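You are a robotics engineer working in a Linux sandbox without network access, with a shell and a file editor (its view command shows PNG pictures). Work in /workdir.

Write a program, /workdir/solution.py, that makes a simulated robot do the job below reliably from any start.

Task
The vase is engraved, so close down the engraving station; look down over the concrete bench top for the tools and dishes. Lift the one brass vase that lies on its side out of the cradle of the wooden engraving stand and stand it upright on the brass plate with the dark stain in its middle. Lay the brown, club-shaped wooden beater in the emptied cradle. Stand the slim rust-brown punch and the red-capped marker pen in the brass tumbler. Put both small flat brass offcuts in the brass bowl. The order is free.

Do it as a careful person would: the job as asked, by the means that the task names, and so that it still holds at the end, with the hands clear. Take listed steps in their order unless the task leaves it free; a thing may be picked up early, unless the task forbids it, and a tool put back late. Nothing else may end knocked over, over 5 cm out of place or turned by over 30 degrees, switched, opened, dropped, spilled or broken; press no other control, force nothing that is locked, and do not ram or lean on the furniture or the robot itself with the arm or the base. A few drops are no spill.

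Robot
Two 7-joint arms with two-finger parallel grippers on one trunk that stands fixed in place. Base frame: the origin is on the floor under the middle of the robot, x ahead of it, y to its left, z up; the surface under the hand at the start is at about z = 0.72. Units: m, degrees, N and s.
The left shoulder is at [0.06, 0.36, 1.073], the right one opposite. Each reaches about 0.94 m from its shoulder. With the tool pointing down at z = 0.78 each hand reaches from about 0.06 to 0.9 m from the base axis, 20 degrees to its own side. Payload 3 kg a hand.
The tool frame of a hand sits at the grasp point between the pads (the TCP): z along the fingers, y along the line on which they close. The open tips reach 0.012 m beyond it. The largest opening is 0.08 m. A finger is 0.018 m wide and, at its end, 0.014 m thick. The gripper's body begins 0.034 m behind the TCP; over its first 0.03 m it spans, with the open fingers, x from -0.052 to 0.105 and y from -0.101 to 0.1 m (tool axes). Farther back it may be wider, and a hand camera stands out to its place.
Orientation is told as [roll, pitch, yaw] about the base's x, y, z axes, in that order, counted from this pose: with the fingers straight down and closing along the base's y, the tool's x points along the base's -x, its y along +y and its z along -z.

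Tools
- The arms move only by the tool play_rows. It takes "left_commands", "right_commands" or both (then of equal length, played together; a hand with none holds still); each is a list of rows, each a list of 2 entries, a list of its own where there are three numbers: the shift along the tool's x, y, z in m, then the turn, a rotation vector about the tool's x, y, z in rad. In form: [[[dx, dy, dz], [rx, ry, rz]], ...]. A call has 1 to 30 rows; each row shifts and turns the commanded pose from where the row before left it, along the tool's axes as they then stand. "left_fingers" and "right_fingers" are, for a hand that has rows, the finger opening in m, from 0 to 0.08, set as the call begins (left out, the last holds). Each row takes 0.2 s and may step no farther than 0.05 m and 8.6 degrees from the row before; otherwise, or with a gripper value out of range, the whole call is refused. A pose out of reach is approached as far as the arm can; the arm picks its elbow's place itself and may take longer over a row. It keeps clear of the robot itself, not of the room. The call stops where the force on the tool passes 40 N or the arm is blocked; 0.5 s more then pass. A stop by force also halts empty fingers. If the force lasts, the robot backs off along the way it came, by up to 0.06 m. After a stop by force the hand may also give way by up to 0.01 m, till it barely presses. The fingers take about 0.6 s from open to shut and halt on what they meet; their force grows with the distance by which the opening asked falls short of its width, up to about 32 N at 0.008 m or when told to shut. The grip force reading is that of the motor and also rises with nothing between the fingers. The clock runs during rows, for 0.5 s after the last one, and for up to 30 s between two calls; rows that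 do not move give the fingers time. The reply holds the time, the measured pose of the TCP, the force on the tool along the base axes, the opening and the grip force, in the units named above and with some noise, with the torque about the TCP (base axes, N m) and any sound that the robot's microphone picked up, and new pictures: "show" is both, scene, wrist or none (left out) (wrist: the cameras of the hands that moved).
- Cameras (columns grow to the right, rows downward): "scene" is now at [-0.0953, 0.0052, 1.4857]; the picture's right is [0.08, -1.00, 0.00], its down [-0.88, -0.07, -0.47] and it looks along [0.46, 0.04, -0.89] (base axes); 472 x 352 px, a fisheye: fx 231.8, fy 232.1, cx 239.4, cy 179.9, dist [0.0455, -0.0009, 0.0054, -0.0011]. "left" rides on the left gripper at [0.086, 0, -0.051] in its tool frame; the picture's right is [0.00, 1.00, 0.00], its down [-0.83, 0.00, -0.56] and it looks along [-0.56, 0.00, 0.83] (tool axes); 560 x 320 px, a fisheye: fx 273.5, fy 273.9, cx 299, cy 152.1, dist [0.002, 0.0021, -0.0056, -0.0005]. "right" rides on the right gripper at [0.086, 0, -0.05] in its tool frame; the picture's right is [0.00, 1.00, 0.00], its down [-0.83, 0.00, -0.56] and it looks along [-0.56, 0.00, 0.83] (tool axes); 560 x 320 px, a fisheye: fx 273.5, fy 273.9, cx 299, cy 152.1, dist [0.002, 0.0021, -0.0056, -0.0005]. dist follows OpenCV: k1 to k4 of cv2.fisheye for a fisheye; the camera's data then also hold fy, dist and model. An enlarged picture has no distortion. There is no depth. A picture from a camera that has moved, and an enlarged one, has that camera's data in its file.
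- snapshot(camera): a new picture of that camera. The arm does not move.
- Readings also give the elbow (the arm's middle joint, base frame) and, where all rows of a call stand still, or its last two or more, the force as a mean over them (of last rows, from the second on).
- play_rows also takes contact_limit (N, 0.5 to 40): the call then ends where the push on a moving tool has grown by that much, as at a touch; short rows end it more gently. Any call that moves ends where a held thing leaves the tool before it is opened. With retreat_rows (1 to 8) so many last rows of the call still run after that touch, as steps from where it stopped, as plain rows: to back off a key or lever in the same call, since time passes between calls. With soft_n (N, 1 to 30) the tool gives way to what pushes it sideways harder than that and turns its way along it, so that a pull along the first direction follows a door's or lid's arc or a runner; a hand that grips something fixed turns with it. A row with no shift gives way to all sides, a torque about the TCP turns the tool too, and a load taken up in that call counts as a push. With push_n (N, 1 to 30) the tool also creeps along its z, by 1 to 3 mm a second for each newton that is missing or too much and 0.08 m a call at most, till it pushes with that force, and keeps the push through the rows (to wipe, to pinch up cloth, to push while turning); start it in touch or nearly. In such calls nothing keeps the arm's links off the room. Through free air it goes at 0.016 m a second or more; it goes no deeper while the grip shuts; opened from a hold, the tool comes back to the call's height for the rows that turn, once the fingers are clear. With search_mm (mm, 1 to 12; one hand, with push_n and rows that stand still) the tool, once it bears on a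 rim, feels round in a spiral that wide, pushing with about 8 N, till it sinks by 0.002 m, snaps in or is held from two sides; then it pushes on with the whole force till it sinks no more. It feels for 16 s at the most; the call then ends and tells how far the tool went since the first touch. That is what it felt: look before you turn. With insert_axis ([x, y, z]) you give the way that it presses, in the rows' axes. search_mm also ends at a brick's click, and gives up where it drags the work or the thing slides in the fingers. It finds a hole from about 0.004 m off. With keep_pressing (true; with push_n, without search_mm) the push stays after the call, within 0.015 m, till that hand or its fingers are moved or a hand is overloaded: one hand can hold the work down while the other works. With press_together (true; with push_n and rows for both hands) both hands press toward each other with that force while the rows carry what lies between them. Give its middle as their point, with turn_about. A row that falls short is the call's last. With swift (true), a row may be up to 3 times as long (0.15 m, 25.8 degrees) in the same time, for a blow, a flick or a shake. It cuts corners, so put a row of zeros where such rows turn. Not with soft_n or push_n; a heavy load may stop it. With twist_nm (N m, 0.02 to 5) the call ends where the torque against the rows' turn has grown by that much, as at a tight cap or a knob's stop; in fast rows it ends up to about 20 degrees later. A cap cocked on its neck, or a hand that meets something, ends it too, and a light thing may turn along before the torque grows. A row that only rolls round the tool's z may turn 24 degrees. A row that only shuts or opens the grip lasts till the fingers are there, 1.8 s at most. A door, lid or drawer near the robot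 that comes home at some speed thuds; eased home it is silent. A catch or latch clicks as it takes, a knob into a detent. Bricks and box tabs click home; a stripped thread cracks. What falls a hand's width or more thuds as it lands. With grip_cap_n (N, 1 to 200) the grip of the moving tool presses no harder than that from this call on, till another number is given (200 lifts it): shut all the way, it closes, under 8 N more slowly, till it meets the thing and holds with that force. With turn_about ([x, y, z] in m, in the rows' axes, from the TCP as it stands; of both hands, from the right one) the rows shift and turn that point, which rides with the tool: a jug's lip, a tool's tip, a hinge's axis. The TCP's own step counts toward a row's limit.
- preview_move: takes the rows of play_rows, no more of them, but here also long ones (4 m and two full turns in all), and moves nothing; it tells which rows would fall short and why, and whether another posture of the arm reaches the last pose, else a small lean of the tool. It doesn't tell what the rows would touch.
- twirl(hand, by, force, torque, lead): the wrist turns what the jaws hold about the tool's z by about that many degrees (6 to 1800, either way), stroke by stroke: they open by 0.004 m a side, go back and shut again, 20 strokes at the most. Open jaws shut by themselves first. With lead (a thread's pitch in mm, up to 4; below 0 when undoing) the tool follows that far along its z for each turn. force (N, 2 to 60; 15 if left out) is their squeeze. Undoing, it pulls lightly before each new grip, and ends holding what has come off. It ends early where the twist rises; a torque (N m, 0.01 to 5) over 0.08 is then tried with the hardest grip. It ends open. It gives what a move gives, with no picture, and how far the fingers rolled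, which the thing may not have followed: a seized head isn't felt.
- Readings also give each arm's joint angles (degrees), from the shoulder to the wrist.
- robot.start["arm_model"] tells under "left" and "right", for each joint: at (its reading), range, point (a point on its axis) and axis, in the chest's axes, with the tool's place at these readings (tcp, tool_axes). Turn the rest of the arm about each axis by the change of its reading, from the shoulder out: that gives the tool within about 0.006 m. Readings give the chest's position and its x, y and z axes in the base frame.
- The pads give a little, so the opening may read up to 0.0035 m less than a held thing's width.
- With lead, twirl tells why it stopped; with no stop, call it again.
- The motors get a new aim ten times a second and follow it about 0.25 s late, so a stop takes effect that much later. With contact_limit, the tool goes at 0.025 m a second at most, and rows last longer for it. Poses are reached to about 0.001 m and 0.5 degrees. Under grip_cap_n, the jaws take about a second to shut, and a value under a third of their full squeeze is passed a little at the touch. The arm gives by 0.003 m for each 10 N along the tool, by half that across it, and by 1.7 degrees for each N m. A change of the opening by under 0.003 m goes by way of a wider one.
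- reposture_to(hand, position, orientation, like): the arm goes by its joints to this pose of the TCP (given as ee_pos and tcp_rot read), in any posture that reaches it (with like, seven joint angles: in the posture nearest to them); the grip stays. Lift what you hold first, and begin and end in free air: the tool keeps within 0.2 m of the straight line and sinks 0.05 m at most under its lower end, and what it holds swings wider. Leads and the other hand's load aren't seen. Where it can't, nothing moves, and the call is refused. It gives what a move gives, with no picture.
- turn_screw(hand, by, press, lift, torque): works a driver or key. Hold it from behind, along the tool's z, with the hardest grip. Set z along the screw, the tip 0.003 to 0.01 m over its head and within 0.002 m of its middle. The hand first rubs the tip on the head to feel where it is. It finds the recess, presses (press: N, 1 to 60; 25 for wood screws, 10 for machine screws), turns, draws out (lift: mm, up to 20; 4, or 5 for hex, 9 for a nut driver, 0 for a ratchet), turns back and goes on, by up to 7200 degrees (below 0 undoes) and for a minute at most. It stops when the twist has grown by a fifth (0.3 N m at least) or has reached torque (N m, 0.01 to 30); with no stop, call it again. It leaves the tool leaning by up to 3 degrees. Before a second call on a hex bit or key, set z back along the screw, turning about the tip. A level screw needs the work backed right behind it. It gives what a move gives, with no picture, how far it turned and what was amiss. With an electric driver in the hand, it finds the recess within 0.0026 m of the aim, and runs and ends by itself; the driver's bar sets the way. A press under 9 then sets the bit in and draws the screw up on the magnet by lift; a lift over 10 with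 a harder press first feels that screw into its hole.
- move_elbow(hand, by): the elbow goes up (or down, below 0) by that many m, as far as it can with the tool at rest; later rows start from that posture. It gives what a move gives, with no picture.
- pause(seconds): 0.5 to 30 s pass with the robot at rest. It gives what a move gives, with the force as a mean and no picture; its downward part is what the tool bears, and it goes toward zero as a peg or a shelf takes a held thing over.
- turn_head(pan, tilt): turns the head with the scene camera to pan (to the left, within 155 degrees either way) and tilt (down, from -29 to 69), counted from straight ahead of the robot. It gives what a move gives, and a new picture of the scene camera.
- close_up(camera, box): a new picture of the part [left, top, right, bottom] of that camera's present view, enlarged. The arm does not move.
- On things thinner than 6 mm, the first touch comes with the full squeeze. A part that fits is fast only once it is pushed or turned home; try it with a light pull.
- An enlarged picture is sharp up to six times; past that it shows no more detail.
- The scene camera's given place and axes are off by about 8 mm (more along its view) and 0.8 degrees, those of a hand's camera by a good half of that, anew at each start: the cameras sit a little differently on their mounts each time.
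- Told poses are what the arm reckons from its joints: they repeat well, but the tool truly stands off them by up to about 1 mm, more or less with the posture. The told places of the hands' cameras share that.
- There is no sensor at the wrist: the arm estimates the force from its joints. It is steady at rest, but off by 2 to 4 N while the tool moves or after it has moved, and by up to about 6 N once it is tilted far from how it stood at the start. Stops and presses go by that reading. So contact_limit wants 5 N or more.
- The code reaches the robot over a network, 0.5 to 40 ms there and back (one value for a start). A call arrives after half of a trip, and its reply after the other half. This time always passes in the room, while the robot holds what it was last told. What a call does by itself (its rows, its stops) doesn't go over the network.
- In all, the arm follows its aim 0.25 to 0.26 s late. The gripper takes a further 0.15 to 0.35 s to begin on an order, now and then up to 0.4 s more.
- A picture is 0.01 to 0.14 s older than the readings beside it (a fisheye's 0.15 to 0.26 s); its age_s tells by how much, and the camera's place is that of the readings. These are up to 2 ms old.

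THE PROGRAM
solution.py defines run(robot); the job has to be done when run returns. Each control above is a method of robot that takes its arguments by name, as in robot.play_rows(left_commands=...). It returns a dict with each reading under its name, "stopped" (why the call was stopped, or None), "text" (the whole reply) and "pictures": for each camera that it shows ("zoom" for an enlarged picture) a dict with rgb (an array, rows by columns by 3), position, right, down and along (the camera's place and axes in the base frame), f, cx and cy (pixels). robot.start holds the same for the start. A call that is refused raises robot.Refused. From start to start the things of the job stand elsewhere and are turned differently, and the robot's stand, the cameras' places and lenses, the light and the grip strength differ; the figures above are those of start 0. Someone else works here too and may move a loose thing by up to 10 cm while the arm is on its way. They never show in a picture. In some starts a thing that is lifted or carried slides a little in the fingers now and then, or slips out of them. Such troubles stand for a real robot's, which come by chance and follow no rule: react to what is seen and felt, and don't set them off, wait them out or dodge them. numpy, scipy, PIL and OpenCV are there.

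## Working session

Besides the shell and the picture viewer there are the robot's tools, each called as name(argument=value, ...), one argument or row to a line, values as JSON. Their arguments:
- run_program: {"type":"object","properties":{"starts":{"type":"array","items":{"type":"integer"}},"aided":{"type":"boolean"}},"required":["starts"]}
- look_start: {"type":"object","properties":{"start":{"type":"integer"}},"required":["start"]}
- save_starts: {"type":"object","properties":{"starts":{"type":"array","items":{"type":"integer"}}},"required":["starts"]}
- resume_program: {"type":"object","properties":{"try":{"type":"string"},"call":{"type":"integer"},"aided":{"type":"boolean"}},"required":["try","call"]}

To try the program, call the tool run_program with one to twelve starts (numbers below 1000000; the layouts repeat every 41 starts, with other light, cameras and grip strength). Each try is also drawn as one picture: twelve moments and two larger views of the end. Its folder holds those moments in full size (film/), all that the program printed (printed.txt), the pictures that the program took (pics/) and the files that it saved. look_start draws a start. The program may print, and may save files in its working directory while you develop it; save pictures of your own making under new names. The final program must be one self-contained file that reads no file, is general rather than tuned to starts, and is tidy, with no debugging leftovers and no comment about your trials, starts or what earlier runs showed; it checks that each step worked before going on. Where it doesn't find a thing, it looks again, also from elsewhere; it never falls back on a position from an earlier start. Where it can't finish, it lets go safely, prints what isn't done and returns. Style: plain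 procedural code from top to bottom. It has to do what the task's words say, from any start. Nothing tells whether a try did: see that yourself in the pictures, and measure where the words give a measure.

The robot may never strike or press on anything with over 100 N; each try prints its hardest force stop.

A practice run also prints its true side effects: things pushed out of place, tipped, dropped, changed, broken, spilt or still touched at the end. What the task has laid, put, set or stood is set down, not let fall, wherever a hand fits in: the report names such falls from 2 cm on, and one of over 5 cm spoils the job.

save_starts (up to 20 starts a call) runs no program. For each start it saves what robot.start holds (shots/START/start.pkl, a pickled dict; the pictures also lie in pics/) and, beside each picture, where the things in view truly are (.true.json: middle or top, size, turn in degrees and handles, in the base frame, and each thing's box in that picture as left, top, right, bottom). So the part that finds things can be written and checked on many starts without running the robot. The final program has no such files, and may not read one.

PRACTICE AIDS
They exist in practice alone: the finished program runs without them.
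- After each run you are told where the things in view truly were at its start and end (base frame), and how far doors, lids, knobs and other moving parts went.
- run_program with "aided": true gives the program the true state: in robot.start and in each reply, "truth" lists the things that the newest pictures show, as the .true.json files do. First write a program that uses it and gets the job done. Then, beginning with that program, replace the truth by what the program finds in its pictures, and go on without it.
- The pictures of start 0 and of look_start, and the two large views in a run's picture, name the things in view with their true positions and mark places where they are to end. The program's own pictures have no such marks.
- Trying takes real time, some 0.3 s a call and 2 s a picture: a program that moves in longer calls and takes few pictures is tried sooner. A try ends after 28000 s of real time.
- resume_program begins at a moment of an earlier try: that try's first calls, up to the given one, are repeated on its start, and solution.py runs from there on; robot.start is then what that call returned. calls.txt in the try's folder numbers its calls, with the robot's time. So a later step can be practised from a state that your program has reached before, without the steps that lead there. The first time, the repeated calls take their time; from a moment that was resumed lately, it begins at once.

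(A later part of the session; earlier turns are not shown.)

```bash
cd /workdir && cat src/1_head.py src/2_arm.py src/3_cam.py
```

```text
"""Close down the engraving station."""
import itertools

import cv2
import numpy as np
from scipy.ndimage import distance_transform_edt
from scipy.optimize import least_squares
from scipy.spatial import cKDTree
from scipy.spatial.transform import Rotation

SIDE = {'left': 1, 'right': -1}
UP = np.array([0.0, 0.0, 1.0])
BENCH = 0.72

now = {}
arms = {}
lenses = {}
mounts = {}
textures = []
ties = []
concrete = {}
things = {}
rests = {}
done = []
unsure = set()
dice = np.random.default_rng(0)


# ---------------------------------------------------------------- kinematics

def turned(axes, angles):
    return Rotation.from_euler(axes, angles, degrees=True).as_matrix()


def tool_axes(yaw, pitch):
    """Tool axes as columns, with the closing line level. Pitch turns about that line and lifts the camera."""
    angles = np.stack(np.broadcast_arrays(yaw, pitch + 180.0), -1)
    return turned('ZY', angles.reshape(-1, 2)).reshape(angles.shape[:-1] + (3, 3))


def frames(poses):
    """TCP and tool axes of poses, each given as (x, y, z, yaw, pitch)."""
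    return poses[..., :3], tool_axes(poses[..., 3], poses[..., 4])


def wrap(angle, period=360):
    return (angle + period / 2) % period - period / 2


def in_parts(function, *arrays):
    """A function of many rows, worked out a part at a time to spare memory."""
    return np.concatenate([function(*(array[i:i + 250] for array in arrays)) for i in range(0, len(arrays[0]), 250)])


def read_arms(start):
    """Keep each arm's joint axes in the base frame."""
    chest, axes = np.array(start['chest position']), np.array(start['chest axes'])
    for hand, model in start['arm_model'].items():
        axis = np.array(model['axis']) @ axes
        axis /= np.linalg.norm(axis, axis=1, keepdims=True)
        arms[hand] = dict(
            at=np.array(model['at']), range=np.array(model['range']), axis=axis,
            cross=np.array([np.cross(np.eye(3), a) for a in axis]),
            point=np.array(model['point']) @ axes + chest, tcp=np.array(model['tcp']) @ axes + chest,
            tool=Rotation.from_matrix((np.array(model['tool_axes']) @ axes).T).as_matrix())


def forward(hand, q):
    """TCP, tool axes, joint axes and joint points for rows of joint angles."""
    arm = arms[hand]
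    angle = np.radians(np.atleast_2d(q) - arm['at'])[:, :, None, None]
    turns = np.eye(3) + np.sin(angle) * arm['cross'] + (1 - np.cos(angle)) * (arm['cross'] @ arm['cross'])
    R, p, axes, points = np.tile(np.eye(3), (len(angle), 1, 1)), 0.0, [], []
    for j in range(7):
        axes.append(R @ arm['axis'][j])
        points.append(R @ arm['point'][j] + p)
        R = R @ turns[:, j]
        p = points[j] - R @ arm['point'][j]
    return R @ arm['tcp'] + p, R @ arm['tool'], np.stack(axes, 1), np.stack(points, 1)


def nudge(hand, q, p, R, urge):
    """The least step of the joints toward poses, plus what of the urge leaves the tool still; and the miss before it."""
    tcp, tool, axes, points = forward(hand, q)
    miss = np.c_[p - tcp, 0.25 * Rotation.from_matrix(R @ np.swapaxes(tool, 1, 2)).as_rotvec()]
    effect = np.concatenate([np.cross(axes, tcp[:, None] - points), 0.25 * axes], 2)
    rest = miss - np.einsum('nji,nj->ni', effect, urge)
    pull = np.linalg.solve(np.swapaxes(effect, 1, 2) @ effect + 1e-4 * np.eye(6), rest[..., None])
    step = np.degrees(urge + (effect @ pull)[..., 0])
    step /= np.maximum(np.abs(step).max(1, keepdims=True) / 20, 1)
    return np.clip(q + step, *arms[hand]['range'].T), np.linalg.norm(miss, axis=1)


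def solve(hand, poses):
    """Joint angles for poses, each from another random posture; and how far each misses."""
    x, y, _ = (poses[:, :3] - arms[hand]['point'][1]).T
    bearing = np.degrees(np.arctan2(y, x))
    swivel, twist = dice.uniform(-1, 1, (2, len(poses))) * dice.uniform(0, 1, len(poses)) ** 0.5 * [[100], [150]]
    q = np.tile([0.0, 30, 0, 100, 0, 70, 0], (len(poses), 1))
    q[:, 0], q[:, 2], q[:, 4] = swivel - SIDE[hand] * bearing, -swivel, twist
    q[:, 6] = wrap(SIDE[hand] * (poses[:, 3] - bearing) - twist + 45) - 45
    low, high = arms[hand]['range'].T
    p, R = frames(poses)
    for gain in [0.1] * 22 + [0] * 4:
        q, miss = nudge(hand, q, p, R, -gain * ((2 * q - low - high) / (high - low)) ** 5)
    return q, miss


def follow(hand, q, paths):
    """The joint angles that the arm takes along paths of poses when it is moved by rows; and its worst miss."""
    course, worst = [], 0
    for poses in np.swapaxes(paths, 0, 1):
        for _ in range(3):
            q, miss = nudge(hand, q, *frames(poses), 0 * q)
        course.append(q)
        worst = np.maximum(worst, miss)
    return np.stack(course, 1), worst


def levelled(hand, q):
    """The nearest joint angles at which the fingers close along a level line."""
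    for _ in range(3):
        _, R, axes, _ = forward(hand, q)
        slope = np.cross(axes, R[:, None, :, 1])[..., 2]
        q = q - np.degrees(slope * R[:, 2:, 1] / ((slope ** 2).sum(1, keepdims=True) + 0.01))
    return q


def grid(xs, ys, zs):
    return np.array(list(itertools.product(xs, ys, zs)), float)


def box_points(low, high, step):
    """Points on the faces of a box."""
    points = grid(*[np.linspace(a, b, int(np.ceil((b - a) / step)) + 1) for a, b in zip(low, high)])
    return points[(np.isclose(points, low) | np.isclose(points, high)).any(1)]


def hand_balls(opening):
    """The gripper as balls (x, y, z, radius) in the tool frame."""
    half = opening / 2
    parts = [(box_points([-0.014, -0.095, -0.096], [0.014, 0.095, -0.042], 0.018), 0.008),
             (box_points([-0.046, -0.012, -0.078], [-0.034, 0.012, -0.052], 0.014), 0.006),
             (box_points([0.080, -0.010, -0.076], [0.103, 0.010, -0.055], 0.012), 0.006),
             (grid([0.035, 0.06], [0], [-0.08]), 0.016),
             (grid([-0.005, 0.005], [-half - 0.007, half + 0.007], [0.005, -0.004]), 0.007),
             (grid([-0.005, 0.005], [-half - 0.016, half + 0.016], [-0.017, -0.028]), 0.009),
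             (grid([0], [0], [-0.14, -0.175]), 0.047),
             (grid([-0.045, 0.045], [-0.045, 0.045], [-0.125]), 0.022)]
    return np.vstack([np.c_[points, np.full(len(points), radius)] for points, radius in parts])


def placed(balls, p, R):
    """Balls of a frame, in the base frame, for each pose of that frame."""
    centres = balls[:, :3] @ np.swapaxes(R, -1, -2) + p[..., None, :]
    return np.concatenate([centres, np.broadcast_to(balls[:, 3:], centres.shape[:-1] + (1,))], -1)


def link_balls(hand, q):
    """The arm from the shoulder to the wrist as balls, for rows of joint angles."""
    p, R, axes, points = forward(hand, q)
    shoulder, elbow, wrist = points[:, 1], points[:, 3], points[:, 5]
    balls = [(shoulder + (elbow - shoulder) * t, r) for t, r in ((0.25, 0.09), (0.5, 0.08), (0.75, 0.085), (1, 0.11))]
    balls += [(elbow + (wrist - elbow) * t, 0.075) for t in (0.25, 0.45, 0.65, 0.85)]
    balls += [(wrist + axes[:, 5] * side + (elbow - wrist) * t, 0.055) for side in (-0.07, 0.07) for t in (0, 0.25)]
    balls += [(wrist, 0.062), (p - 0.21 * R[:, :, 2], 0.055), (p - 0.245 * R[:, :, 2], 0.055)]
    return np.stack([np.c_[centre, np.full(len(p), r)] for centre, r in balls], 1)


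def column_balls(hand):
    """The fixed column under a shoulder."""
    return np.array([[*(arms[hand]['point'][0] - drop * UP), r]
                     for drop, r in ((0, 0.115), (0.1, 0.1), (0.19, 0.085), (0.28, 0.1))])


def joints(hand):
    return np.array(now[hand + '_joint angles'])


def pose(hand):
    return np.array(now[hand + '_ee_pos']), turned('xyz', now[hand + '_tcp_rot']) @ tool_axes(0, 0)


def body_balls(hand):
    """One whole arm with its gripper, as it stands."""
    return np.vstack([column_balls(hand), link_balls(hand, joints(hand))[0],
                      placed(hand_balls(now[hand + '_width']), *pose(hand))])


# ------------------------------------------------------------------- cameras

CAMERAS = ('scene', 'left', 'right')
PATCH, SLACK = 16, 22   # half the side of a patch of texture, and how far it is looked for, in cells


def camera_frame(view, fix=None):
    """Place and axes (rows: right, down, along) of a view, with its mount's error taken out."""
    fix = mounts.get(view['camera'], np.zeros(6)) if fix is None else fix
    axes = np.array([view['right'], view['down'], view['along']])
    return view['position'] + fix[:3] @ axes, Rotation.from_rotvec(fix[3:]).as_matrix() @ axes


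def project(view, points):
    """Pixels of base-frame points; what is behind the camera lands far outside the picture."""
    eye, axes = camera_frame(view)
    x, y, z = np.moveaxis((points - eye) @ axes.T, -1, 0)
    if 'dist' in view:
        r = np.maximum(np.hypot(x, y), 1e-9)
        angle = np.minimum(np.arctan2(r, z), 1.5)
        scale = angle * np.polyval([*view['dist'][::-1], 1], angle ** 2) / r
    else:
        scale = 1 / np.maximum(z, 0.01)
    return np.stack([view['cx'] + view['f'] * x * scale, view['cy'] + view.get('fy', view['f']) * y * scale], -1)


def make_view(picture, camera):
    """A picture with its log colours and a mask of the pixels that the robot does not cover."""
    view = dict(picture, camera=camera)
    view['log'] = np.log(picture['rgb'].astype(np.float32) + 10)
    view['free'] = np.ones(picture['rgb'].shape[:2], np.uint8)
    eye, axes = camera_frame(view)
    balls = np.vstack([body_balls(hand) for hand in SIDE])
    balls = balls[(balls[:, :3] - eye) @ axes[2] > balls[:, 3] + 0.03]
    sight = balls[:, :3] - eye
    across = np.cross(sight, axes[1])
    around = np.linspace(0, 2 * np.pi, 12, endpoint=False)[:, None, None]
    rims = balls[:, :3] + (balls[:, 3:] + 0.003) * (
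        np.cos(around) * unit(across) + np.sin(around) * unit(np.cross(sight, across)))
    for rim in np.swapaxes(project(view, rims), 0, 1):
        cv2.fillConvexPoly(view['free'], np.clip(rim, -9999, 9999).astype(np.int32), 0)
    return view


def unit(v):
    return v / np.linalg.norm(v, axis=-1, keepdims=True)


def plane_points(origin, half, step):
    """A level grid of points; columns follow x, rows follow y."""
    x, y = (np.arange(-round(h / step), round(h / step) + 1) * step for h in half)
    return origin + np.stack(np.broadcast_arrays(x[None], y[:, None], 0), -1)


def rectify(view, points):
    """The view's log colours at a grid of points, and where it sees them."""
    pixels = project(view, points).astype(np.float32)
    seen = cv2.remap(view['free'], pixels, None, cv2.INTER_NEAREST)
    return cv2.remap(view['log'], pixels, None, cv2.INTER_LINEAR, borderMode=cv2.BORDER_REPLICATE), seen > 0


def blur(image, sigma):
    return cv2.GaussianBlur(image, (0, 0), sigma)


def texture(view):
    """The bench's fine texture as a view shows it, where whole patches of it are seen, and the rays to it."""
    points = plane_points(np.array([0.48, 0, BENCH]), (0.32, 0.75), 0.0015)
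    colours, seen = rectify(view, points)
    grey = colours.mean(2)
    whole = cv2.erode(seen.astype(np.uint8), np.ones((2 * PATCH + 9,) * 2), borderValue=0)
    eye, axes = camera_frame(view)
    return view, np.clip(blur(grey, 1) - blur(grey, 5), -0.04, 0.04), whole, np.float32((points - eye) @ axes.T)


def crest(before, top, after):
    """Where the parabola through three samples peaks, from the middle one."""
    return 0.5 * (before - after) / min(before - 2 * top + after, -1e-9)


def shared_spots(one, other):
    """Pairs of rays along which two views see the same spot of texture."""
    (_, image, whole, rays), (_, other_image, other_whole, other_rays) = one, other
    edge, spots = PATCH + SLACK, []
    for r, c in itertools.product(*(range(edge, n - edge, 20) for n in image.shape)):
        if not (whole[r, c] and other_whole[r, c]):
            continue
        fit = cv2.matchTemplate(other_image[r - edge:r + edge + 1, c - edge:c + edge + 1],
                                image[r - PATCH:r + PATCH + 1, c - PATCH:c + PATCH + 1], cv2.TM_CCOEFF_NORMED)
        row, column = np.unravel_index(fit.argmax(), fit.shape)
        rivals = cv2.circle(fit.copy(), (int(column), int(row)), 5, -1, -1)
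        if fit.max() > max(0.45, rivals.max() + 0.12) and 0 < min(row, column) and max(row, column) < 2 * SLACK:
            across = column + crest(*fit[row, column - 1:column + 2]) - SLACK
            down = row + crest(*fit[row - 1:row + 2, column]) - SLACK
            steps = other_rays[[r, r + 1], [c + 1, c]] - other_rays[r, c]
            spots.append((rays[r, c], other_rays[r, c] + [across, down] @ steps))
    return np.reshape(spots, (-1, 2, 3))


def calibrate(views):
    """Find the cameras' mount errors by making these views and the first ones agree on the bench's texture."""
    for view in views:
        new = texture(view)
        ties.extend((view, old[0], shared_spots(new, old)) for old in textures)
        if len(textures) < 5:
            textures.append(new)
    spread = np.tile([0.004] * 3 + [0.007] * 3, 3)

    def on_bench(view, rays, fixes):
        eye, axes = camera_frame(view, fixes[CAMERAS.index(view['camera'])])
        rays = rays @ axes
        return (eye + rays * (BENCH - eye[2]) / rays[:, 2:])[:, :2]

    def misfit(x):
        fixes = (x * spread).reshape(-1, 6)
        gaps = [(on_bench(a, s[:, 0], fixes) - on_bench(b, s[:, 1], fixes)).ravel() for a, b, s in ties if len(s)]
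        return np.concatenate(gaps + [x * 0.0006]) / 0.0006

    x = least_squares(misfit, np.zeros(len(spread)), loss='soft_l1').x
    mounts.update(zip(CAMERAS, (least_squares(misfit, x, loss='cauchy').x * spread).reshape(-1, 6)))
```

```bash
cd /workdir && cat src/4_find.py src/5_plan.py
```

```text
# ------------------------------------------------------ the things' shapes

def circle(count):
    around = np.linspace(0, 2 * np.pi, count, endpoint=False)
    return np.c_[np.cos(around), np.sin(around)]


def spindle(*sections):
    """A round thing along its x axis, from (x, radius, colour up to the next section) in mm."""
    rings = np.array([np.c_[np.full(24, x), r * circle(24)] for x, r, _ in sections]) / 1000
    return [(rings[i:i + 2], sections[i][2]) for i in range(len(rings) - 1)]


def dish(*sections):
    """A brass dish from (depth under the rim, radius) in mm."""
    rings = np.array([np.c_[r * circle(64), np.full(64, -depth)] for depth, r in sections]) / 1000
    return [(rings[i:i + 2], 'brass') for i in range(len(rings) - 1)]


STRIP = [(grid([-0.025, 0.025], [-0.008, 0.008], [-0.006, 0.002]).reshape(2, 4, 3), 'brass')]

# Each thing: its pieces (pairs of rings), the height of its origin over the bench when it lies there,
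# and after how many degrees it looks the same.
SHAPES = {
    'plate': (dish((0, 99), (3, 99), (20, 76)), 0.020, 0),
    'bowl': (dish((0, 57), (15, 54), (30, 47), (42, 37), (50, 26)), 0.050, 0),
    'tumbler': (dish((0, 37), (95, 28)), 0.095, 0),
    'pen': (spindle((-67.5, 8.3, 'red'), (-59, 8.3, 'white'), (21, 9, 'red'), (63, 9, 'red'), (67.5, 6, '')),
            0.009, 360),
    'beater': (spindle((-125, 18, 'wood'), (0, 18, 'wood'), (40, 15.5, 'wood'), (118, 14.5, 'wood'), (125, 8, '')),
               0.016, 360),
    'punch': (spindle((-57.5, 5, 'dark'), (25, 5, 'dark'), (49, 2.7, ''), (57.5, 1.5, '')), 0.005, 360),
    'first offcut': (STRIP, 0.006, 180),
    'second offcut': (STRIP, 0.006, 180),
    'vase': (spindle(*[(x, r, 'brass') for x, r in (
        (-151, 34), (-135, 20), (-115, 15), (-88, 13), (-68, 17), (-48, 14.5), (-30, 16.5), (0, 22.5), (40, 37),
        (65, 41), (88, 37), (118, 25), (140, 33), (151, 37))]), 0.039, 360),
}

# The stand and what stands by it, as boxes: x and y from the cradle's middle along the stand's sides, z from the floor.
FIXTURES = [
    ((-0.228, -0.135, 0.935), (0.24, 0.13, 1.005)),   # the stand's board
    ((-0.165, -0.105, 1.0), (0.22, 0.11, 1.03)),      # its rails
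    ((-0.145, -0.095, 0.72), (0.2, 0.09, 0.94)),      # its leg
    ((-0.165, -0.125, 0.72), (0.2, 0.12, 0.755)),     # its foot
    ((-0.47, 0.32, 0.72), (-0.21, 0.44, 0.75)),       # the slipper
    ((-0.39, 0.35, 0.72), (-0.23, 0.44, 0.77)),       # its straps
    ((-0.41, 0.46, 0.72), (0.05, 0.62, 1.09)),        # the finished vases
    ((-0.14, 0.42, 0.72), (0.0, 0.5, 0.85)),
    ((-0.52, 0.6, 0.72), (0.05, 0.86, 1.13)),
]
LARGE = ('vase', 'beater', 'plate', 'bowl', 'tumbler')
CRADLE_SKEW = 13
CRADLED = 1.067   # the height of the vase's axis in the cradle


def rings_of(name):
    """A thing's surface as rings of points, a few millimetres apart."""
    return np.vstack([np.linspace(a, b, int(np.linalg.norm(a[0] - b[0]) / 0.005) + 2) for (a, b), _ in SHAPES[name][0]])


def heading(axes):
    return np.degrees(np.arctan2(axes[1, 0], axes[0, 0]))


def surfaces(*but):
    """Points on each body whose place is known, but for some things."""
    clouds = [np.vstack(rings_of(name)) @ axes.T + centre
              for name, (centre, axes) in things.items() if name in SHAPES and name not in but]
    if 'cradle' in things:
        stand = turned('z', heading(things['cradle'][1]) - CRADLE_SKEW)
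        clouds += [box_points(*box, 0.012) @ stand.T + things['cradle'][0] * [1, 1, 0] for box in FIXTURES]
    return clouds


# ------------------------------------------------------------ finding things

def ramp(x, low, high):
    return np.clip((x - low) / (high - low), 0, 1)


def colour_map(colour, colours, camera, step):
    """How well each cell fits a colour, judged against the concrete as this camera shows it."""
    relative = colours - concrete[camera]
    light, red, yellow = relative.mean(2), relative[..., 0] - relative[..., 1], relative[..., 1] - relative[..., 2]
    if colour == 'brass':
        glint = ramp(colours[..., 1], np.log(235), np.log(260))
        return np.maximum(ramp(yellow - np.maximum(red - 0.1, 0), 0.08, 0.24), 0.8 * glint)
    if colour == 'red':
        return ramp(red, 0.4, 0.8)
    if colour == 'wood':
        return ramp(red, 0.04, 0.15) * ramp(yellow - red, 0.2, 0.05) * ramp(red, 0.8, 0.55)
    disc = cv2.getStructuringElement(cv2.MORPH_ELLIPSE, (int(0.014 / step) * 2 + 1,) * 2)
    if colour == 'white':
        return ramp(cv2.morphologyEx(relative[..., 2].copy(), cv2.MORPH_TOPHAT, disc), 0.15, 0.45)
    return ramp(cv2.morphologyEx(light, cv2.MORPH_BLACKHAT, disc), 0.3, 0.7) * ramp(yellow, 0.4, 0.2)


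def edge_field(image):
    """Edges as complex numbers: the squared gradient, so that their sign does not matter."""
    gradient = cv2.Sobel(image, cv2.CV_32F, 1, 0, scale=1 / 8) + 1j * cv2.Sobel(image, cv2.CV_32F, 0, 1, scale=1 / 8)
    return (np.atleast_3d(gradient) ** 2).sum(2)


def edge_map(colours, sharpness):
    """A picture's edges, with strong ones all of about size 1."""
    smooth = blur(colours, sharpness)
    edges = edge_field(smooth + 1.5 * (smooth - smooth.mean(2, keepdims=True)))
    return edges / (np.abs(edges) + (0.07 / sharpness) ** 2)


def outline(name, angle, eye, step):
    """Masks of a thing, by colour, as an eye sees it against the level plane through its origin."""
    pieces = [(np.vstack(rings) @ turned('z', angle).T, colour) for rings, colour in SHAPES[name][0]]
    pieces = [(eye + (points - eye) * eye[2] / (eye[2] - points[:, 2:]), colour) for points, colour in pieces]
    half = np.ceil((np.abs(np.vstack([points for points, _ in pieces])[:, :2]).max(0) + 0.012) / step).astype(int)
    masks = {}
    for points, colour in pieces:
        mask = masks.setdefault(colour, np.zeros((2 * half[::-1] + 1) * 4, np.uint8))
        corners = np.round(((points[:, :2] / step + half) * 4 + 1.5) * 16).astype(np.int32)
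        cv2.fillConvexPoly(mask, cv2.convexHull(corners), 255, shift=4)
    return {colour: cv2.resize(mask, 2 * half + 1, interpolation=cv2.INTER_AREA).astype(np.float32) / 255
            for colour, mask in masks.items()}


def masked(views, height, *but):
    """The views without the known bodies that come up to about a height, but for some things."""
    clouds = [cloud[::3] for cloud in surfaces(*but) if cloud[:, 2].max() > height - 0.012]
    views = [dict(view, free=view['free'].copy()) for view in views]
    for view, cloud in itertools.product(views, clouds):
        eye, axes = camera_frame(view)
        ahead = cloud[unit(cloud - eye) @ axes[2] > 0.3]
        if len(ahead):
            hull = cv2.convexHull(project(view, ahead).astype(np.int32))
            cv2.fillConvexPoly(view['free'], hull, 0)
            cv2.polylines(view['free'], [hull], True, 0, int(0.008 * view['f'] / np.linalg.norm(ahead.mean(0) - eye)) + 1)
    return views


def correlate(image, kernel):
    return cv2.filter2D(np.float32(image), -1, np.float32(kernel), borderType=cv2.BORDER_CONSTANT)


def match(name, views, origin, half, step, angles, expected=False):
    """How well the thing's outline and colours fit the views, for each angle and place on a level plane.

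    A view of only a part of a small thing counts only where the thing is expected."""
    extent = max(np.abs(rings[..., :2]).max() for rings, _ in SHAPES[name][0])
    border = round((extent + 0.035) / step)
    points = plane_points(origin, [h + border * step for h in half], step)
    inner = np.s_[border:-border, border:-border]
    total = np.zeros((len(angles),) + points[inner].shape[:2], np.float32)
    shown = np.zeros_like(total)
    for view in views:
        colours, seen = rectify(view, points)
        eye = camera_frame(view)[0] - origin
        if (seen[inner].mean() < 0.02 and seen.mean() < 0.1) or unit(eye)[2] < 0.25:
            continue
        sharpness = max(0.8, 0.7 * np.linalg.norm(eye) / view['f'] / step)
        edges = seen * edge_map(colours, sharpness)
        maps = {}
        for k, angle in enumerate(angles):
            masks = outline(name, angle, eye if max(half) < 0.2 else 9 * UP, step)
            whole = np.minimum(sum(masks.values()), 1)
            rim = edge_field(blur(whole, 0.6))
            rim /= np.sqrt(np.abs(rim)) + 1e-6
            rim /= np.abs(rim).sum()
            around = ramp(blur(whole, 0.004 / step), 0.02, 0.1) * (cv2.dilate(whole, None) < 0.1)
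            fit = correlate(edges.real, rim.real) + correlate(edges.imag, rim.imag)
            masks.pop('', None)
            for colour, mask in masks.items():
                if colour not in maps:
                    maps[colour] = seen * colour_map(colour, colours, view['camera'], step)
                fit += correlate(maps[colour], mask / mask.sum() - around / around.sum()) / len(masks)
            share = correlate(seen, np.abs(rim))[inner]
            weight = 1 if name in LARGE or expected else ramp(share, 0.5, 0.9)
            total[k] += weight * fit[inner] / 2
            shown[k] += weight * share
    return total / np.maximum(shown + 0.05, 0.6), shown, points[inner]


def refine(name, views, origin, angle, expected=False):
    """The best fit close to a rough one: its score, its place, its angle, and how many whole views it rests on."""
    angles = angle + np.arange(-6.0, 7, 2) if SHAPES[name][2] else np.zeros(1)
    step = 0.0015 if name in LARGE else 0.001
    scores, shown, points = match(name, views, origin, (0.012, 0.012), step, angles, expected)
    best = np.unravel_index(scores.argmax(), scores.shape)
    shift = np.zeros(3)
    for i, size in enumerate(scores.shape):
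        if 0 < best[i] < size - 1:
            shift[i] = crest(*scores[best[:i] + (slice(best[i] - 1, best[i] + 2),) + best[i + 1:]])
    return scores[best], points[best[1:]] + step * shift[::-1] * [1, 1, 0], angles[best[0]] + 2 * shift[0], shown[best]


def search(name, views, origin, half, more_views=()):
    """The best fit of a thing in a part of a level plane. More views help to judge the likeliest places."""
    angles = np.arange(0, SHAPES[name][2] or 1, 6 if name in LARGE else 10)
    under = ['plate'] * bool(origin[2] > BENCH + SHAPES[name][1] + 0.002)
    views, more_views = (masked(some, origin[2], name, *under) for some in (views, more_views))
    scores, _, points = match(name, views, origin, half, 0.004 if name in LARGE else 0.0025, angles)
    fits, least = [], 0.65 * scores.max()
    while not fits or (len(fits) < 5 and scores.max() > least):
        k, row, column = np.unravel_index(scores.argmax(), scores.shape)
        fits.append(refine(name, views + more_views, points[row, column], angles[k]))
        alike = np.abs(wrap(angles - angles[k], SHAPES[name][2] or 360)) < 90
        scores[alike[:, None, None] & (np.linalg.norm(points - points[row, column], axis=2) < 0.03)] = -1
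    if name in things and abs(things[name][0][2] - origin[2]) < 0.002:
        fits.append(refine(name, views + more_views, things[name][0], heading(things[name][1]), expected=True))
    return max(fits, key=lambda fit: fit[0])


def contour(name, centres, axes, eye):
    """Points round the outline of a round thing in many poses, with their radii, colours and whether they exist."""
    pieces = SHAPES[name][0]
    knots, radii = np.array([rings[0, 0, :2] for rings, _ in pieces] + [pieces[-1][0][1, 0, :2]]).T
    x = np.linspace(knots[0], knots[-1], 24)
    r = np.interp(x, knots, radii)
    along = axes[:, None, :, 0]
    spine = centres[:, None] + x[:, None] * along
    axial = ((eye - spine) * along).sum(2)
    radial = eye - spine - axial[..., None] * along
    cosine = (r + np.gradient(r, x) * axial) / np.linalg.norm(radial, axis=2)
    side = np.arccos(np.clip(cosine, -1, 1))
    front = np.linspace(side[:, -1], 2 * np.pi * (axial[:, -1] > 0) - side[:, -1], 9, axis=1)[:, 1:-1]
    back = np.linspace(2 * np.pi * (axial[:, 0] < 0) - side[:, 0], side[:, 0], 9, axis=1)[:, 1:-1]
    around = np.hstack([side, front, -side[:, ::-1], back])[..., None]
    i = np.r_[0:24, [23] * 7, 23:-1:-1, [0] * 7]
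    facing = unit(radial)[:, i]
    points = spine[:, i] + r[i, None] * (np.cos(around) * facing + np.sin(around) * np.cross(along, facing))
    colours = np.array([colour for _, colour in pieces])[np.searchsorted(knots[1:-1], x[i])]
    return points, r[i], colours, (np.abs(cosine[:, i]) < 1) | (i % 23 == 0)


def sample(image, pixels):
    """A picture's values at pixels given as complex numbers; nothing outside it."""
    return cv2.remap(image, np.float32(pixels.real), np.float32(pixels.imag), cv2.INTER_LINEAR)


def likeness(name, layers, centres, axes, lowest):
    """How well a round thing's outline and colours fit the views, in many poses."""
    total, shown = 0, 0
    for view, edges, maps in layers:
        eye = camera_frame(view)[0]
        points, radii, colours, real = contour(name, centres, axes, eye)
        pixels = project(view, points) @ [1, 1j]
        outward = 1j * np.exp(1j * np.angle(np.roll(pixels, -1, 1) - np.roll(pixels, 1, 1)))
        metre = outward * view['f'] / np.linalg.norm(points - eye, axis=2)
        fit = (sample(edges, pixels) @ [1, -1j] * outward ** 2).real
        for colour, image in maps.items():
            inside, outside = pixels - metre * np.minimum(0.6 * radii, 0.008), pixels + metre * 0.004
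            fit += (sample(image, inside) - sample(image, outside)) * (colours == colour)
        seen = real * (points[..., 2] > lowest) * sample(view['free'], pixels)
        total, shown = total + (fit * seen).mean(1) / 2, shown + seen.mean(1)
    return total / np.maximum(shown + 0.05, 0.6)


def fit_pose(name, views, pose_of, spread, doubt, lowest=0):
    """The changes, each within its spread, for which pose_of gives the pose that fits the views best.

    Doubt is the score that a change by a whole spread has to gain. The score is given too."""
    spread, layers = np.array(spread), []
    for view in views:
        step = np.linalg.norm(pose_of(0 * spread[None])[0] - view['position']) / view['f']
        edges = edge_map(view['log'], max(1, 0.001 / step))
        maps = {colour: np.float32(colour_map(colour, blur(view['log'], 0.8), view['camera'], step))
                for colour in {colour for _, colour in SHAPES[name][0]} - {''}}
        layers.append((view, np.float32(np.dstack([edges.real, edges.imag])), maps))
    changes = dice.uniform(-1, 1, (24000, len(spread))) * dice.choice([0.2, 0.5, 1, 1], (24000, 1))
    for size in (0.12, 0.08, 0.05, 0.03, 0.015, 0):
        scores = in_parts(lambda some: likeness(name, layers, *pose_of(some), lowest), changes * spread)
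        best = np.argsort(doubt * np.linalg.norm(changes, axis=1) - scores)[:50]
        if not size:
            return changes[best[0]] * spread, scores[best[0]]
        steps = size * dice.normal(size=(40, 50, len(spread))) * (np.arange(40) > 0)[:, None, None]
        changes = np.clip(changes[best] + steps, -1, 1).reshape(-1, len(spread))


def learn_concrete(views):
    """Note the bench's colour in each camera."""
< truncated lines 282-307 >
...       'pen': [(-56, -48, 15, 35, 0, 0), (48, 54, -35, -15, 0, 0),
                 (-58, -44, 5, 45, 0, 0.7), (44, 56, -45, -5, 0, 0.7)],
         'vase': [(-43, -43, 25, 25, 0, 0), (-43, -43, 0, 25, 0, 2), (-43, -43, -15, 0, 0, 4)],
         'beater': [(-35, 15, -28, 28, 0, 0), (-65, 45, -30, 30, 0, 1)]}
SHIFT_GRIPS = {'punch': [(-25, 15, -20, 20, 0, 0), (-50, 26, -42, 42, 0, 1)],
               'pen': [(-25, 25, -20, 20, 0, 0), (-58, 56, -45, 45, 0, 1)],
               'beater': [(-35, 15, -28, 28, 0, 0), (-100, 80, -35, 35, 0, 2)]}
VASE_HOLD = np.array([0.041, 0.024, 61.5])   # held by the neck, the vase swings till its mouth rests on the hand
NO_WAY = 20
LEVERS = np.radians([0.55, 0.55, 0.45, 0.45, 0.25, 0.3, 0.16])   # about how far a degree of each joint moves the hand


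def surroundings(hand, but=None):
    """All that this arm has to keep clear of, with the other one at rest: a search tree and a coarse distance map."""
    head = np.c_[grid([-0.12], [0], np.arange(0.8, 1.55, 0.07)), np.full(11, 0.08)]
    balls = np.vstack([head, column_balls(hand)] + [rests[other]['balls'] for other in SIDE if other != hand])
    shell = unit(box_points([-1, -1, -1], [1, 1, 1], 0.7))
    cloud = np.vstack(surfaces(but) + list(balls[:, None, :3] + balls[:, None, 3:] * shell))
    empty = np.ones(ROOM_CELLS, bool)
    empty[cells_of(cloud)] = False
    return cKDTree(cloud, balanced_tree=False, compact_nodes=False), distance_transform_edt(empty, CELL)


def cells_of(points):
    return tuple(np.moveaxis(np.clip(((points - ROOM_CORNER) / CELL).astype(int), 0, ROOM_CELLS - 1), -1, 0))


def strain(share):
    """The cost of having only this share of the room that is wanted."""
    return 1 / np.clip(share, 0.04, 1) - 1 + 20 * np.maximum(0.04 - share, 0)


def crowding(room, balls, tcp):
    """The cost of sets of balls for coming near to anything; the farther from the TCP, the more room they want."""
    reach = np.linalg.norm(balls[..., :3] - tcp[..., None, :], axis=-1)
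    wanted = np.minimum(0.006 + 0.18 * reach, 0.04)
    tree, coarse = room
    gap = coarse[cells_of(balls[..., :3])]
    near = gap - balls[..., 3] < np.minimum(wanted, 0.02) + CELL
    gap[near] = tree.query(balls[near][:, :3])[0]
    gap = np.minimum(gap, np.where(reach < 0.05, 1, balls[..., 2] - BENCH)) - balls[..., 3]
    return strain((gap / wanted).min(-1))


def hand_cost(room, p, R, opening):
    balls = hand_balls(opening)
    cost = in_parts(lambda p, R: crowding(room, placed(balls, p, R), p), p.reshape(-1, 3), R.reshape(-1, 3, 3))
    return cost.reshape(p.shape[:-1])


def arm_cost(room, hand, q):
    """The cost of postures for coming near a joint's limit or the full stretch, and for crowding the links."""
    low, high = arms[hand]['range'].T
    limits = strain(np.minimum(np.minimum(q - low, high - q).min(-1) / 22, (q[..., 3] - 29) / 16))
    rows = q.reshape(-1, 7)
    return limits + crowding(room, link_balls(hand, rows)[:, 2:], forward(hand, rows)[0]).reshape(q.shape[:-1])


def held(holds, p, R):
    """Centre and axes of a thing in the hand. A hold is its centre's x and z and its pitch, in the tool's frame."""
    return p + holds[..., :1] * R[..., 0] + holds[..., 1:2] * R[..., 2], R @ tool_axes(0, holds[..., 2] + 90)


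def load_costs(room, name, hold, p, R):
    """A held thing's cost for crowding or swinging over, and that for going very low or where a fall does harm."""
    rings = rings_of(name)[::3]
    middles = rings.mean(1)
    centre, axes = held(hold, p, R)
    balls = placed(np.c_[middles, np.linalg.norm(rings[:, 0] - middles, axis=1)], centre, axes)
    cost = crowding(room, balls, p)
    if name == 'vase':
        pitch = np.degrees(np.arctan2(R[..., 2, 0], -R[..., 2, 2]))
        cost += np.maximum(np.abs(pitch + 20) - 52, 0) / 3
    harm = 6 * np.maximum(centre[..., 2] - 0.83, 0) + 120 * np.maximum(bench_edge() + 0.18 - centre[..., 0], 0) ** 2
    harm += 3 * ramp(np.minimum(p[..., 2], balls[..., 2].min(-1)), 0.82, 0.76)
    for dish in {'tumbler', 'bowl', 'plate'} & set(things):
        outside = np.linalg.norm(balls[..., :2] - things[dish][0][:2], axis=-1).min(-1) - rings_of(dish).max()
        harm += 1.5 * ramp(outside, 0.08, 0.01)
    return cost, harm


def bench_edge():
    return things['cradle'][0][0] - 0.59


def cheapest(count, cost, *arrays):
    """The rows of least cost, of the cost and of each array."""
    order = np.argsort(cost, kind='stable')[:count]
    return [array[order] for array in (cost, *arrays)]


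def raised(poses, height):
    return poses + np.multiply.outer(height, [0, 0, 1, 0, 0])


def backed(poses, distance):
    """Poses drawn back along the fingers."""
    return np.concatenate([poses[..., :3] - distance * frames(poses)[1][..., 2], poses[..., 3:]], -1)


def stands(name):
    return abs(things[name][1][2, 0]) > 0.9


def grip_paths(name, grips):
    """The poses on the way in to grips, and the holds they give.

    A grip is a place along the thing, a lean, a skew, the camera's side (1 for +x) and the length of the way in."""
    along, lean, skew, side, way = grips.T
    centre, axes = things[name]
    p = centre + np.multiply.outer(along, axes[:, 0])
    if name != 'vase':
        tips = 0.012 * np.cos(np.radians(lean)) + 0.009 * np.abs(np.sin(np.radians(lean)))
        p[:, 2] += np.maximum(0.004, 0.0006 + tips - 0.8 * SHAPES[name][1])
    poses = np.c_[p, heading(axes) + 90 * (1 + side), side * (lean + np.degrees(np.arcsin(axes[2, 0])))]
    offset = np.einsum('ni,nij->nj', centre - p, frames(poses)[1])
    poses[:, 3] += skew
    outside = backed(poses, way[:, None]) if stands(name) else raised(poses, way)
    holds = np.tile(VASE_HOLD, (len(p), 1)) if name == 'vase' else np.c_[offset[:, ::2], side * (90 - lean)]
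    return np.linspace(outside, poses, 3, axis=1), holds


def goal_poses(name, spot, holds, draws):
    """Poses that set a held thing down on a spot or else at its goal. Draws, from -1 to 1, settle what is free."""
    goal = GOALS[name]
    centre, axes = spot or things[goal]
    floor = centre * [1, 1, 0] + BENCH * UP
    yaw, end = 180 * draws[:, 0], np.zeros(len(draws))
    ahead = np.c_[np.cos(np.radians(yaw)), np.sin(np.radians(yaw)), end]
    level = wrap(90 - holds[:, 2], 180)
    if spot:
        yaw, pitch, point = heading(axes) + 180 * (holds[:, 2] > 0), level, centre + 0.001 * UP
    elif goal == 'cradle':
        yaw, pitch = heading(axes) + 180 * (yaw > 0), level - np.sign(yaw) * (8 + 3 * draws[:, 1])
        point = floor + 0.342 * UP - 0.025 * np.abs(draws[:, 2:]) * axes[:, 0]
    elif goal == 'bowl':
        pitch = level + 25 * draws[:, 1]
        pile = 0.008 * sum(GOALS[other] == goal for other in done)
        point = floor + (0.016 + np.maximum(pile + 0.008 * np.abs(draws[:, 1:2]), 0.012 * np.abs(draws[:, 2:]))) * UP
    else:
        sense = np.sign(holds[:, 0] * np.sin(np.radians(holds[:, 2])) + holds[:, 1] * np.cos(np.radians(holds[:, 2])))
        end = sense * SHAPES[name][0][-1][0][1, 0, 0]
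        pitch, point = wrap(90 * (1 - sense) - holds[:, 2]), floor + (0.004 if goal == 'plate' else 0.008) * UP
        other = {'pen': 'punch', 'punch': 'pen'}.get(name)
        if other in done:
            aside = unit((centre - things[other][0]) * [1, 1, 0])
            pitch, point = pitch + 7 * ahead @ aside, point + 0.012 * aside
        elif other:
            pitch, point = pitch - 13 * np.sign(pitch), point - 0.004 * np.sign(pitch)[:, None] * ahead
    poses = np.c_[np.zeros((len(draws), 3)), yaw, pitch]
    middle, axes = held(holds, *frames(poses))
    poses[:, :3] = point - middle - end[:, None] * axes[..., 0]
    return poses


def approaches(room, hand, paths, opening, cost, count):
    """Postures from which rows can follow paths of poses: the costs, postures and row numbers of the best."""
    cost = cost + hand_cost(room, *frames(paths), opening).max(1)
    cost, index = cheapest(len(cost) * 2 // 3, cost, np.arange(len(cost)))
    q, miss = solve(hand, paths[index, 0])
    course, worst = follow(hand, q, paths[index, 1:])
    cost += 3000 * np.maximum(miss, worst) + arm_cost(room, hand, np.concatenate([q[:, None], course], 1)).max(1)
    cost += strain(25 / np.abs(course[:, -1] - q).max(1).clip(1))
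    return cheapest(count, cost, q, index)


def route_costs(room, hand, corners, count, opening, load):
    """Courses of so many evenly spaced postures through sets of corners, with their whole costs and their dangers."""
    sweeps = np.linalg.norm(np.diff(corners, axis=1, prepend=corners[:, :1]) * LEVERS, axis=2).cumsum(1)
    along = np.linspace(0, sweeps[:, -1], count).T
    rows = np.vstack([np.transpose([np.interp(at, sweep, angles) for angles in route.T])
                      for at, sweep, route in zip(along, sweeps, corners)])
    if load and load[0] in ('vase', 'beater'):
        rows = levelled(hand, rows)
    p, R, _, _ = forward(hand, rows)
    cost, harm = load_costs(room, *load, p, R) if load else (0 * p[:, 2], ramp(p[:, 2], 0.92, 0.8))
    costs = np.reshape([arm_cost(room, hand, rows), hand_cost(room, p, R, opening), cost], (3, -1, count))
    unavoidable = np.maximum(costs[..., :1] * ramp(along, 0.2, 0.08), costs[..., -1:] * ramp(along[:, ::-1], 0.2, 0.08))
    courses = rows.reshape(-1, count, 7)
    steps = np.linalg.norm(np.diff(courses, axis=1) * LEVERS, axis=2)
    danger = (costs - unavoidable).max(2).sum(0) + strain(3 * steps.mean(1) / steps.max(1).clip(1e-6))
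    return danger + steps.sum(1) * (0.5 + (0.2 * costs.sum(0) + 0.5 * harm.reshape(-1, count)).mean(1)), danger, courses


def plan_route(room, hand, start, end, opening, load=None, enough=0.6):
    """A course of postures from start to end, after its cost and its danger; a load is (name, hold)."""
    corners = np.linspace(start, end, 5)
    p, R, _, _ = forward(hand, corners[1:4])
    lift = nudge(hand, corners[1:4], p + 0.01 * UP, R, np.zeros((3, 7)))[0] - corners[1:4]
    corners = corners[None]
    for spread in (20, 20, 15, 15, 10, 10, 8, 6, 5, 4, 3, 0):
        cost, danger, courses = route_costs(room, hand, corners, 140, opening, load)
        cost, danger, courses, corners = cheapest(5, cost, danger, courses, corners)
        if danger[0] < enough or not spread:
            return cost[0], danger[0], courses[0]
        trials = corners[np.arange(140) % len(corners)]
        noise = dice.normal(size=(140, 4, 8)) * dice.uniform(0, spread, (140, 1, 1))
        noise = noise[:, :3] * 0.7 + noise[:, 3:] * 0.7
        trials[:, 1:4] += noise[..., :7] * dice.uniform(0, 1, (140, 1, 1)) + noise[..., 7:] * lift.clip(-3, 3)
        corners = np.vstack([corners, cheapest(7, route_costs(room, hand, trials, 32, opening, load)[0], trials)[1]])


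def plan_goal(room, hand, name, spot, cost, q, holds, thorough=False):
    """The best way to set a thing down from any of some postures: (cost, which posture, draws, course)."""
    _, width, _, drop = SIZES[name]
    which, draws = np.arange(2400) % len(q), dice.uniform(-1, 1, (2400, 3))
    poses = goal_poses(name, spot, holds[which], draws)
    paths = np.stack([raised(poses, drop), raised(poses, drop / 2), poses, backed(poses, 0.07)], 1)
    cost = cost[which] + 0.4 * np.abs(draws[:, 1:]).sum(1) * (GOALS[name] in ('bowl', 'cradle'))
    cost, ends, index = approaches(room, hand, paths, width + 0.014, cost, 300)
    least = cost + 0.8 * np.linalg.norm((ends - q[which[index]]) * LEVERS, axis=1)
    best = np.inf, 0, None, None
    for least, cost, end, i in zip(*cheapest(6 if thorough else 3, least, cost, ends, index)):
        if least + (0 if thorough else 1.5) < min(best[0], NO_WAY):
            way, _, course = plan_route(room, hand, q[which[i]], end, width, (name, holds[which[i]]), 0 if thorough else 1)
            best = min(best, (cost + way, which[i], draws[i], course), key=lambda plan: plan[0])
    return best


def plan_job(name, spot=None):
    """The best way to take a thing so that it can be set down on the spot or else at its goal."""
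    opening, _, rise, _ = SIZES[name]
    ways = SHIFT_GRIPS.get(name, GRIPS[name]) if spot else GRIPS[name]
    ways = np.array(ways, float)[np.arange(1800) % len(ways)].T
    side = np.ones(1800) if name == 'vase' else dice.choice([-1.0, 1.0], 1800)
    skew, short = dice.uniform(-1, 1, 1800) * (180 if stands(name) else ways[4]), dice.random(1800) < 0.25
    grips = np.c_[dice.uniform(*ways[:2]) / 1000, dice.uniform(*ways[2:4]), skew, side, rise / (1 + short)]
    paths, holds = grip_paths(name, grips)
    plan = dict(cost=np.inf)
    for hand in SIDE:
        room = surroundings(hand, but=name)
        cost = ways[5] + 2 * short + NO_WAY * (name == 'beater') * (paths[:, 0, 4] < -18)
        cost, q, index = approaches(room, hand, paths, opening, cost, 1200)
        usable = cost < min(cost[0] + 6, NO_WAY)
        if usable.any():
            total, best, _, _ = plan_goal(room, hand, name, spot, cost[usable], q[usable], holds[index[usable]])
            if total < plan['cost']:
                plan = dict(cost=total, name=name, spot=spot, hand=hand, posture=q[best], grip=grips[index[best]])
    return plan


def cheaper(plan, other):
    return other if other['cost'] < plan['cost'] else plan


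def free_spots(name):
    """Some places on the bench, near a thing and clear of all else, where it could lie."""
    coarse = surroundings('left', but=name)[1]
    places = things['cradle'][0] * [1, 1, 0] + dice.uniform([-0.53, -0.45, 0], [-0.22, 0.24, 0], (1500, 3))
    places[:, 2] = BENCH + SHAPES[name][1]
    axes = turned('z', dice.uniform(-180, 180, (1500, 1)))
    ends = places[:, None] + np.linspace(-1, 1, 5)[:, None] * axes[:, None, :, 0] * rings_of(name)[-1, 0, 0]
    cost = strain(coarse[cells_of(ends)].min(1) / 0.06) + strain(coarse[cells_of(ends + 0.1 * UP)].min(1) / 0.14)
    cost += 2 * np.linalg.norm(places - things[name][0], axis=1) + np.abs(places[:, 1]) + dice.uniform(0, 0.7, 1500)
    cost += 30 * np.maximum(bench_edge() + 0.04 - ends[..., 0].min(1), 0)
    return list(zip(*cheapest(10, cost, places, axes)[1:]))


def plan_shift(name):
    """The best way to lay a thing on a free spot from which its goal can be reached, costed with that second move."""
    lying, best = things[name], dict(cost=np.inf)
    for tried, spot in enumerate(free_spots(name)):
        things[name] = spot
        onward = plan_job(name)['cost']
        things[name] = lying
        if onward < min(NO_WAY, best['cost']):
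            plan = plan_job(name, spot)
            best = cheaper(best, dict(plan, cost=plan['cost'] + onward - 1))
        if best['cost'] < 4 + tried:
            break
    return best


def choose(names):
    """The next move: the first easy one in the order given, or else the least hard."""
    best = dict(cost=np.inf)
    for name in names:
        best = cheaper(best, plan_job(name))
        if best['cost'] > 6.5:
            best = cheaper(best, plan_shift(name))
        if best['cost'] < 9:
            break
    return best
```

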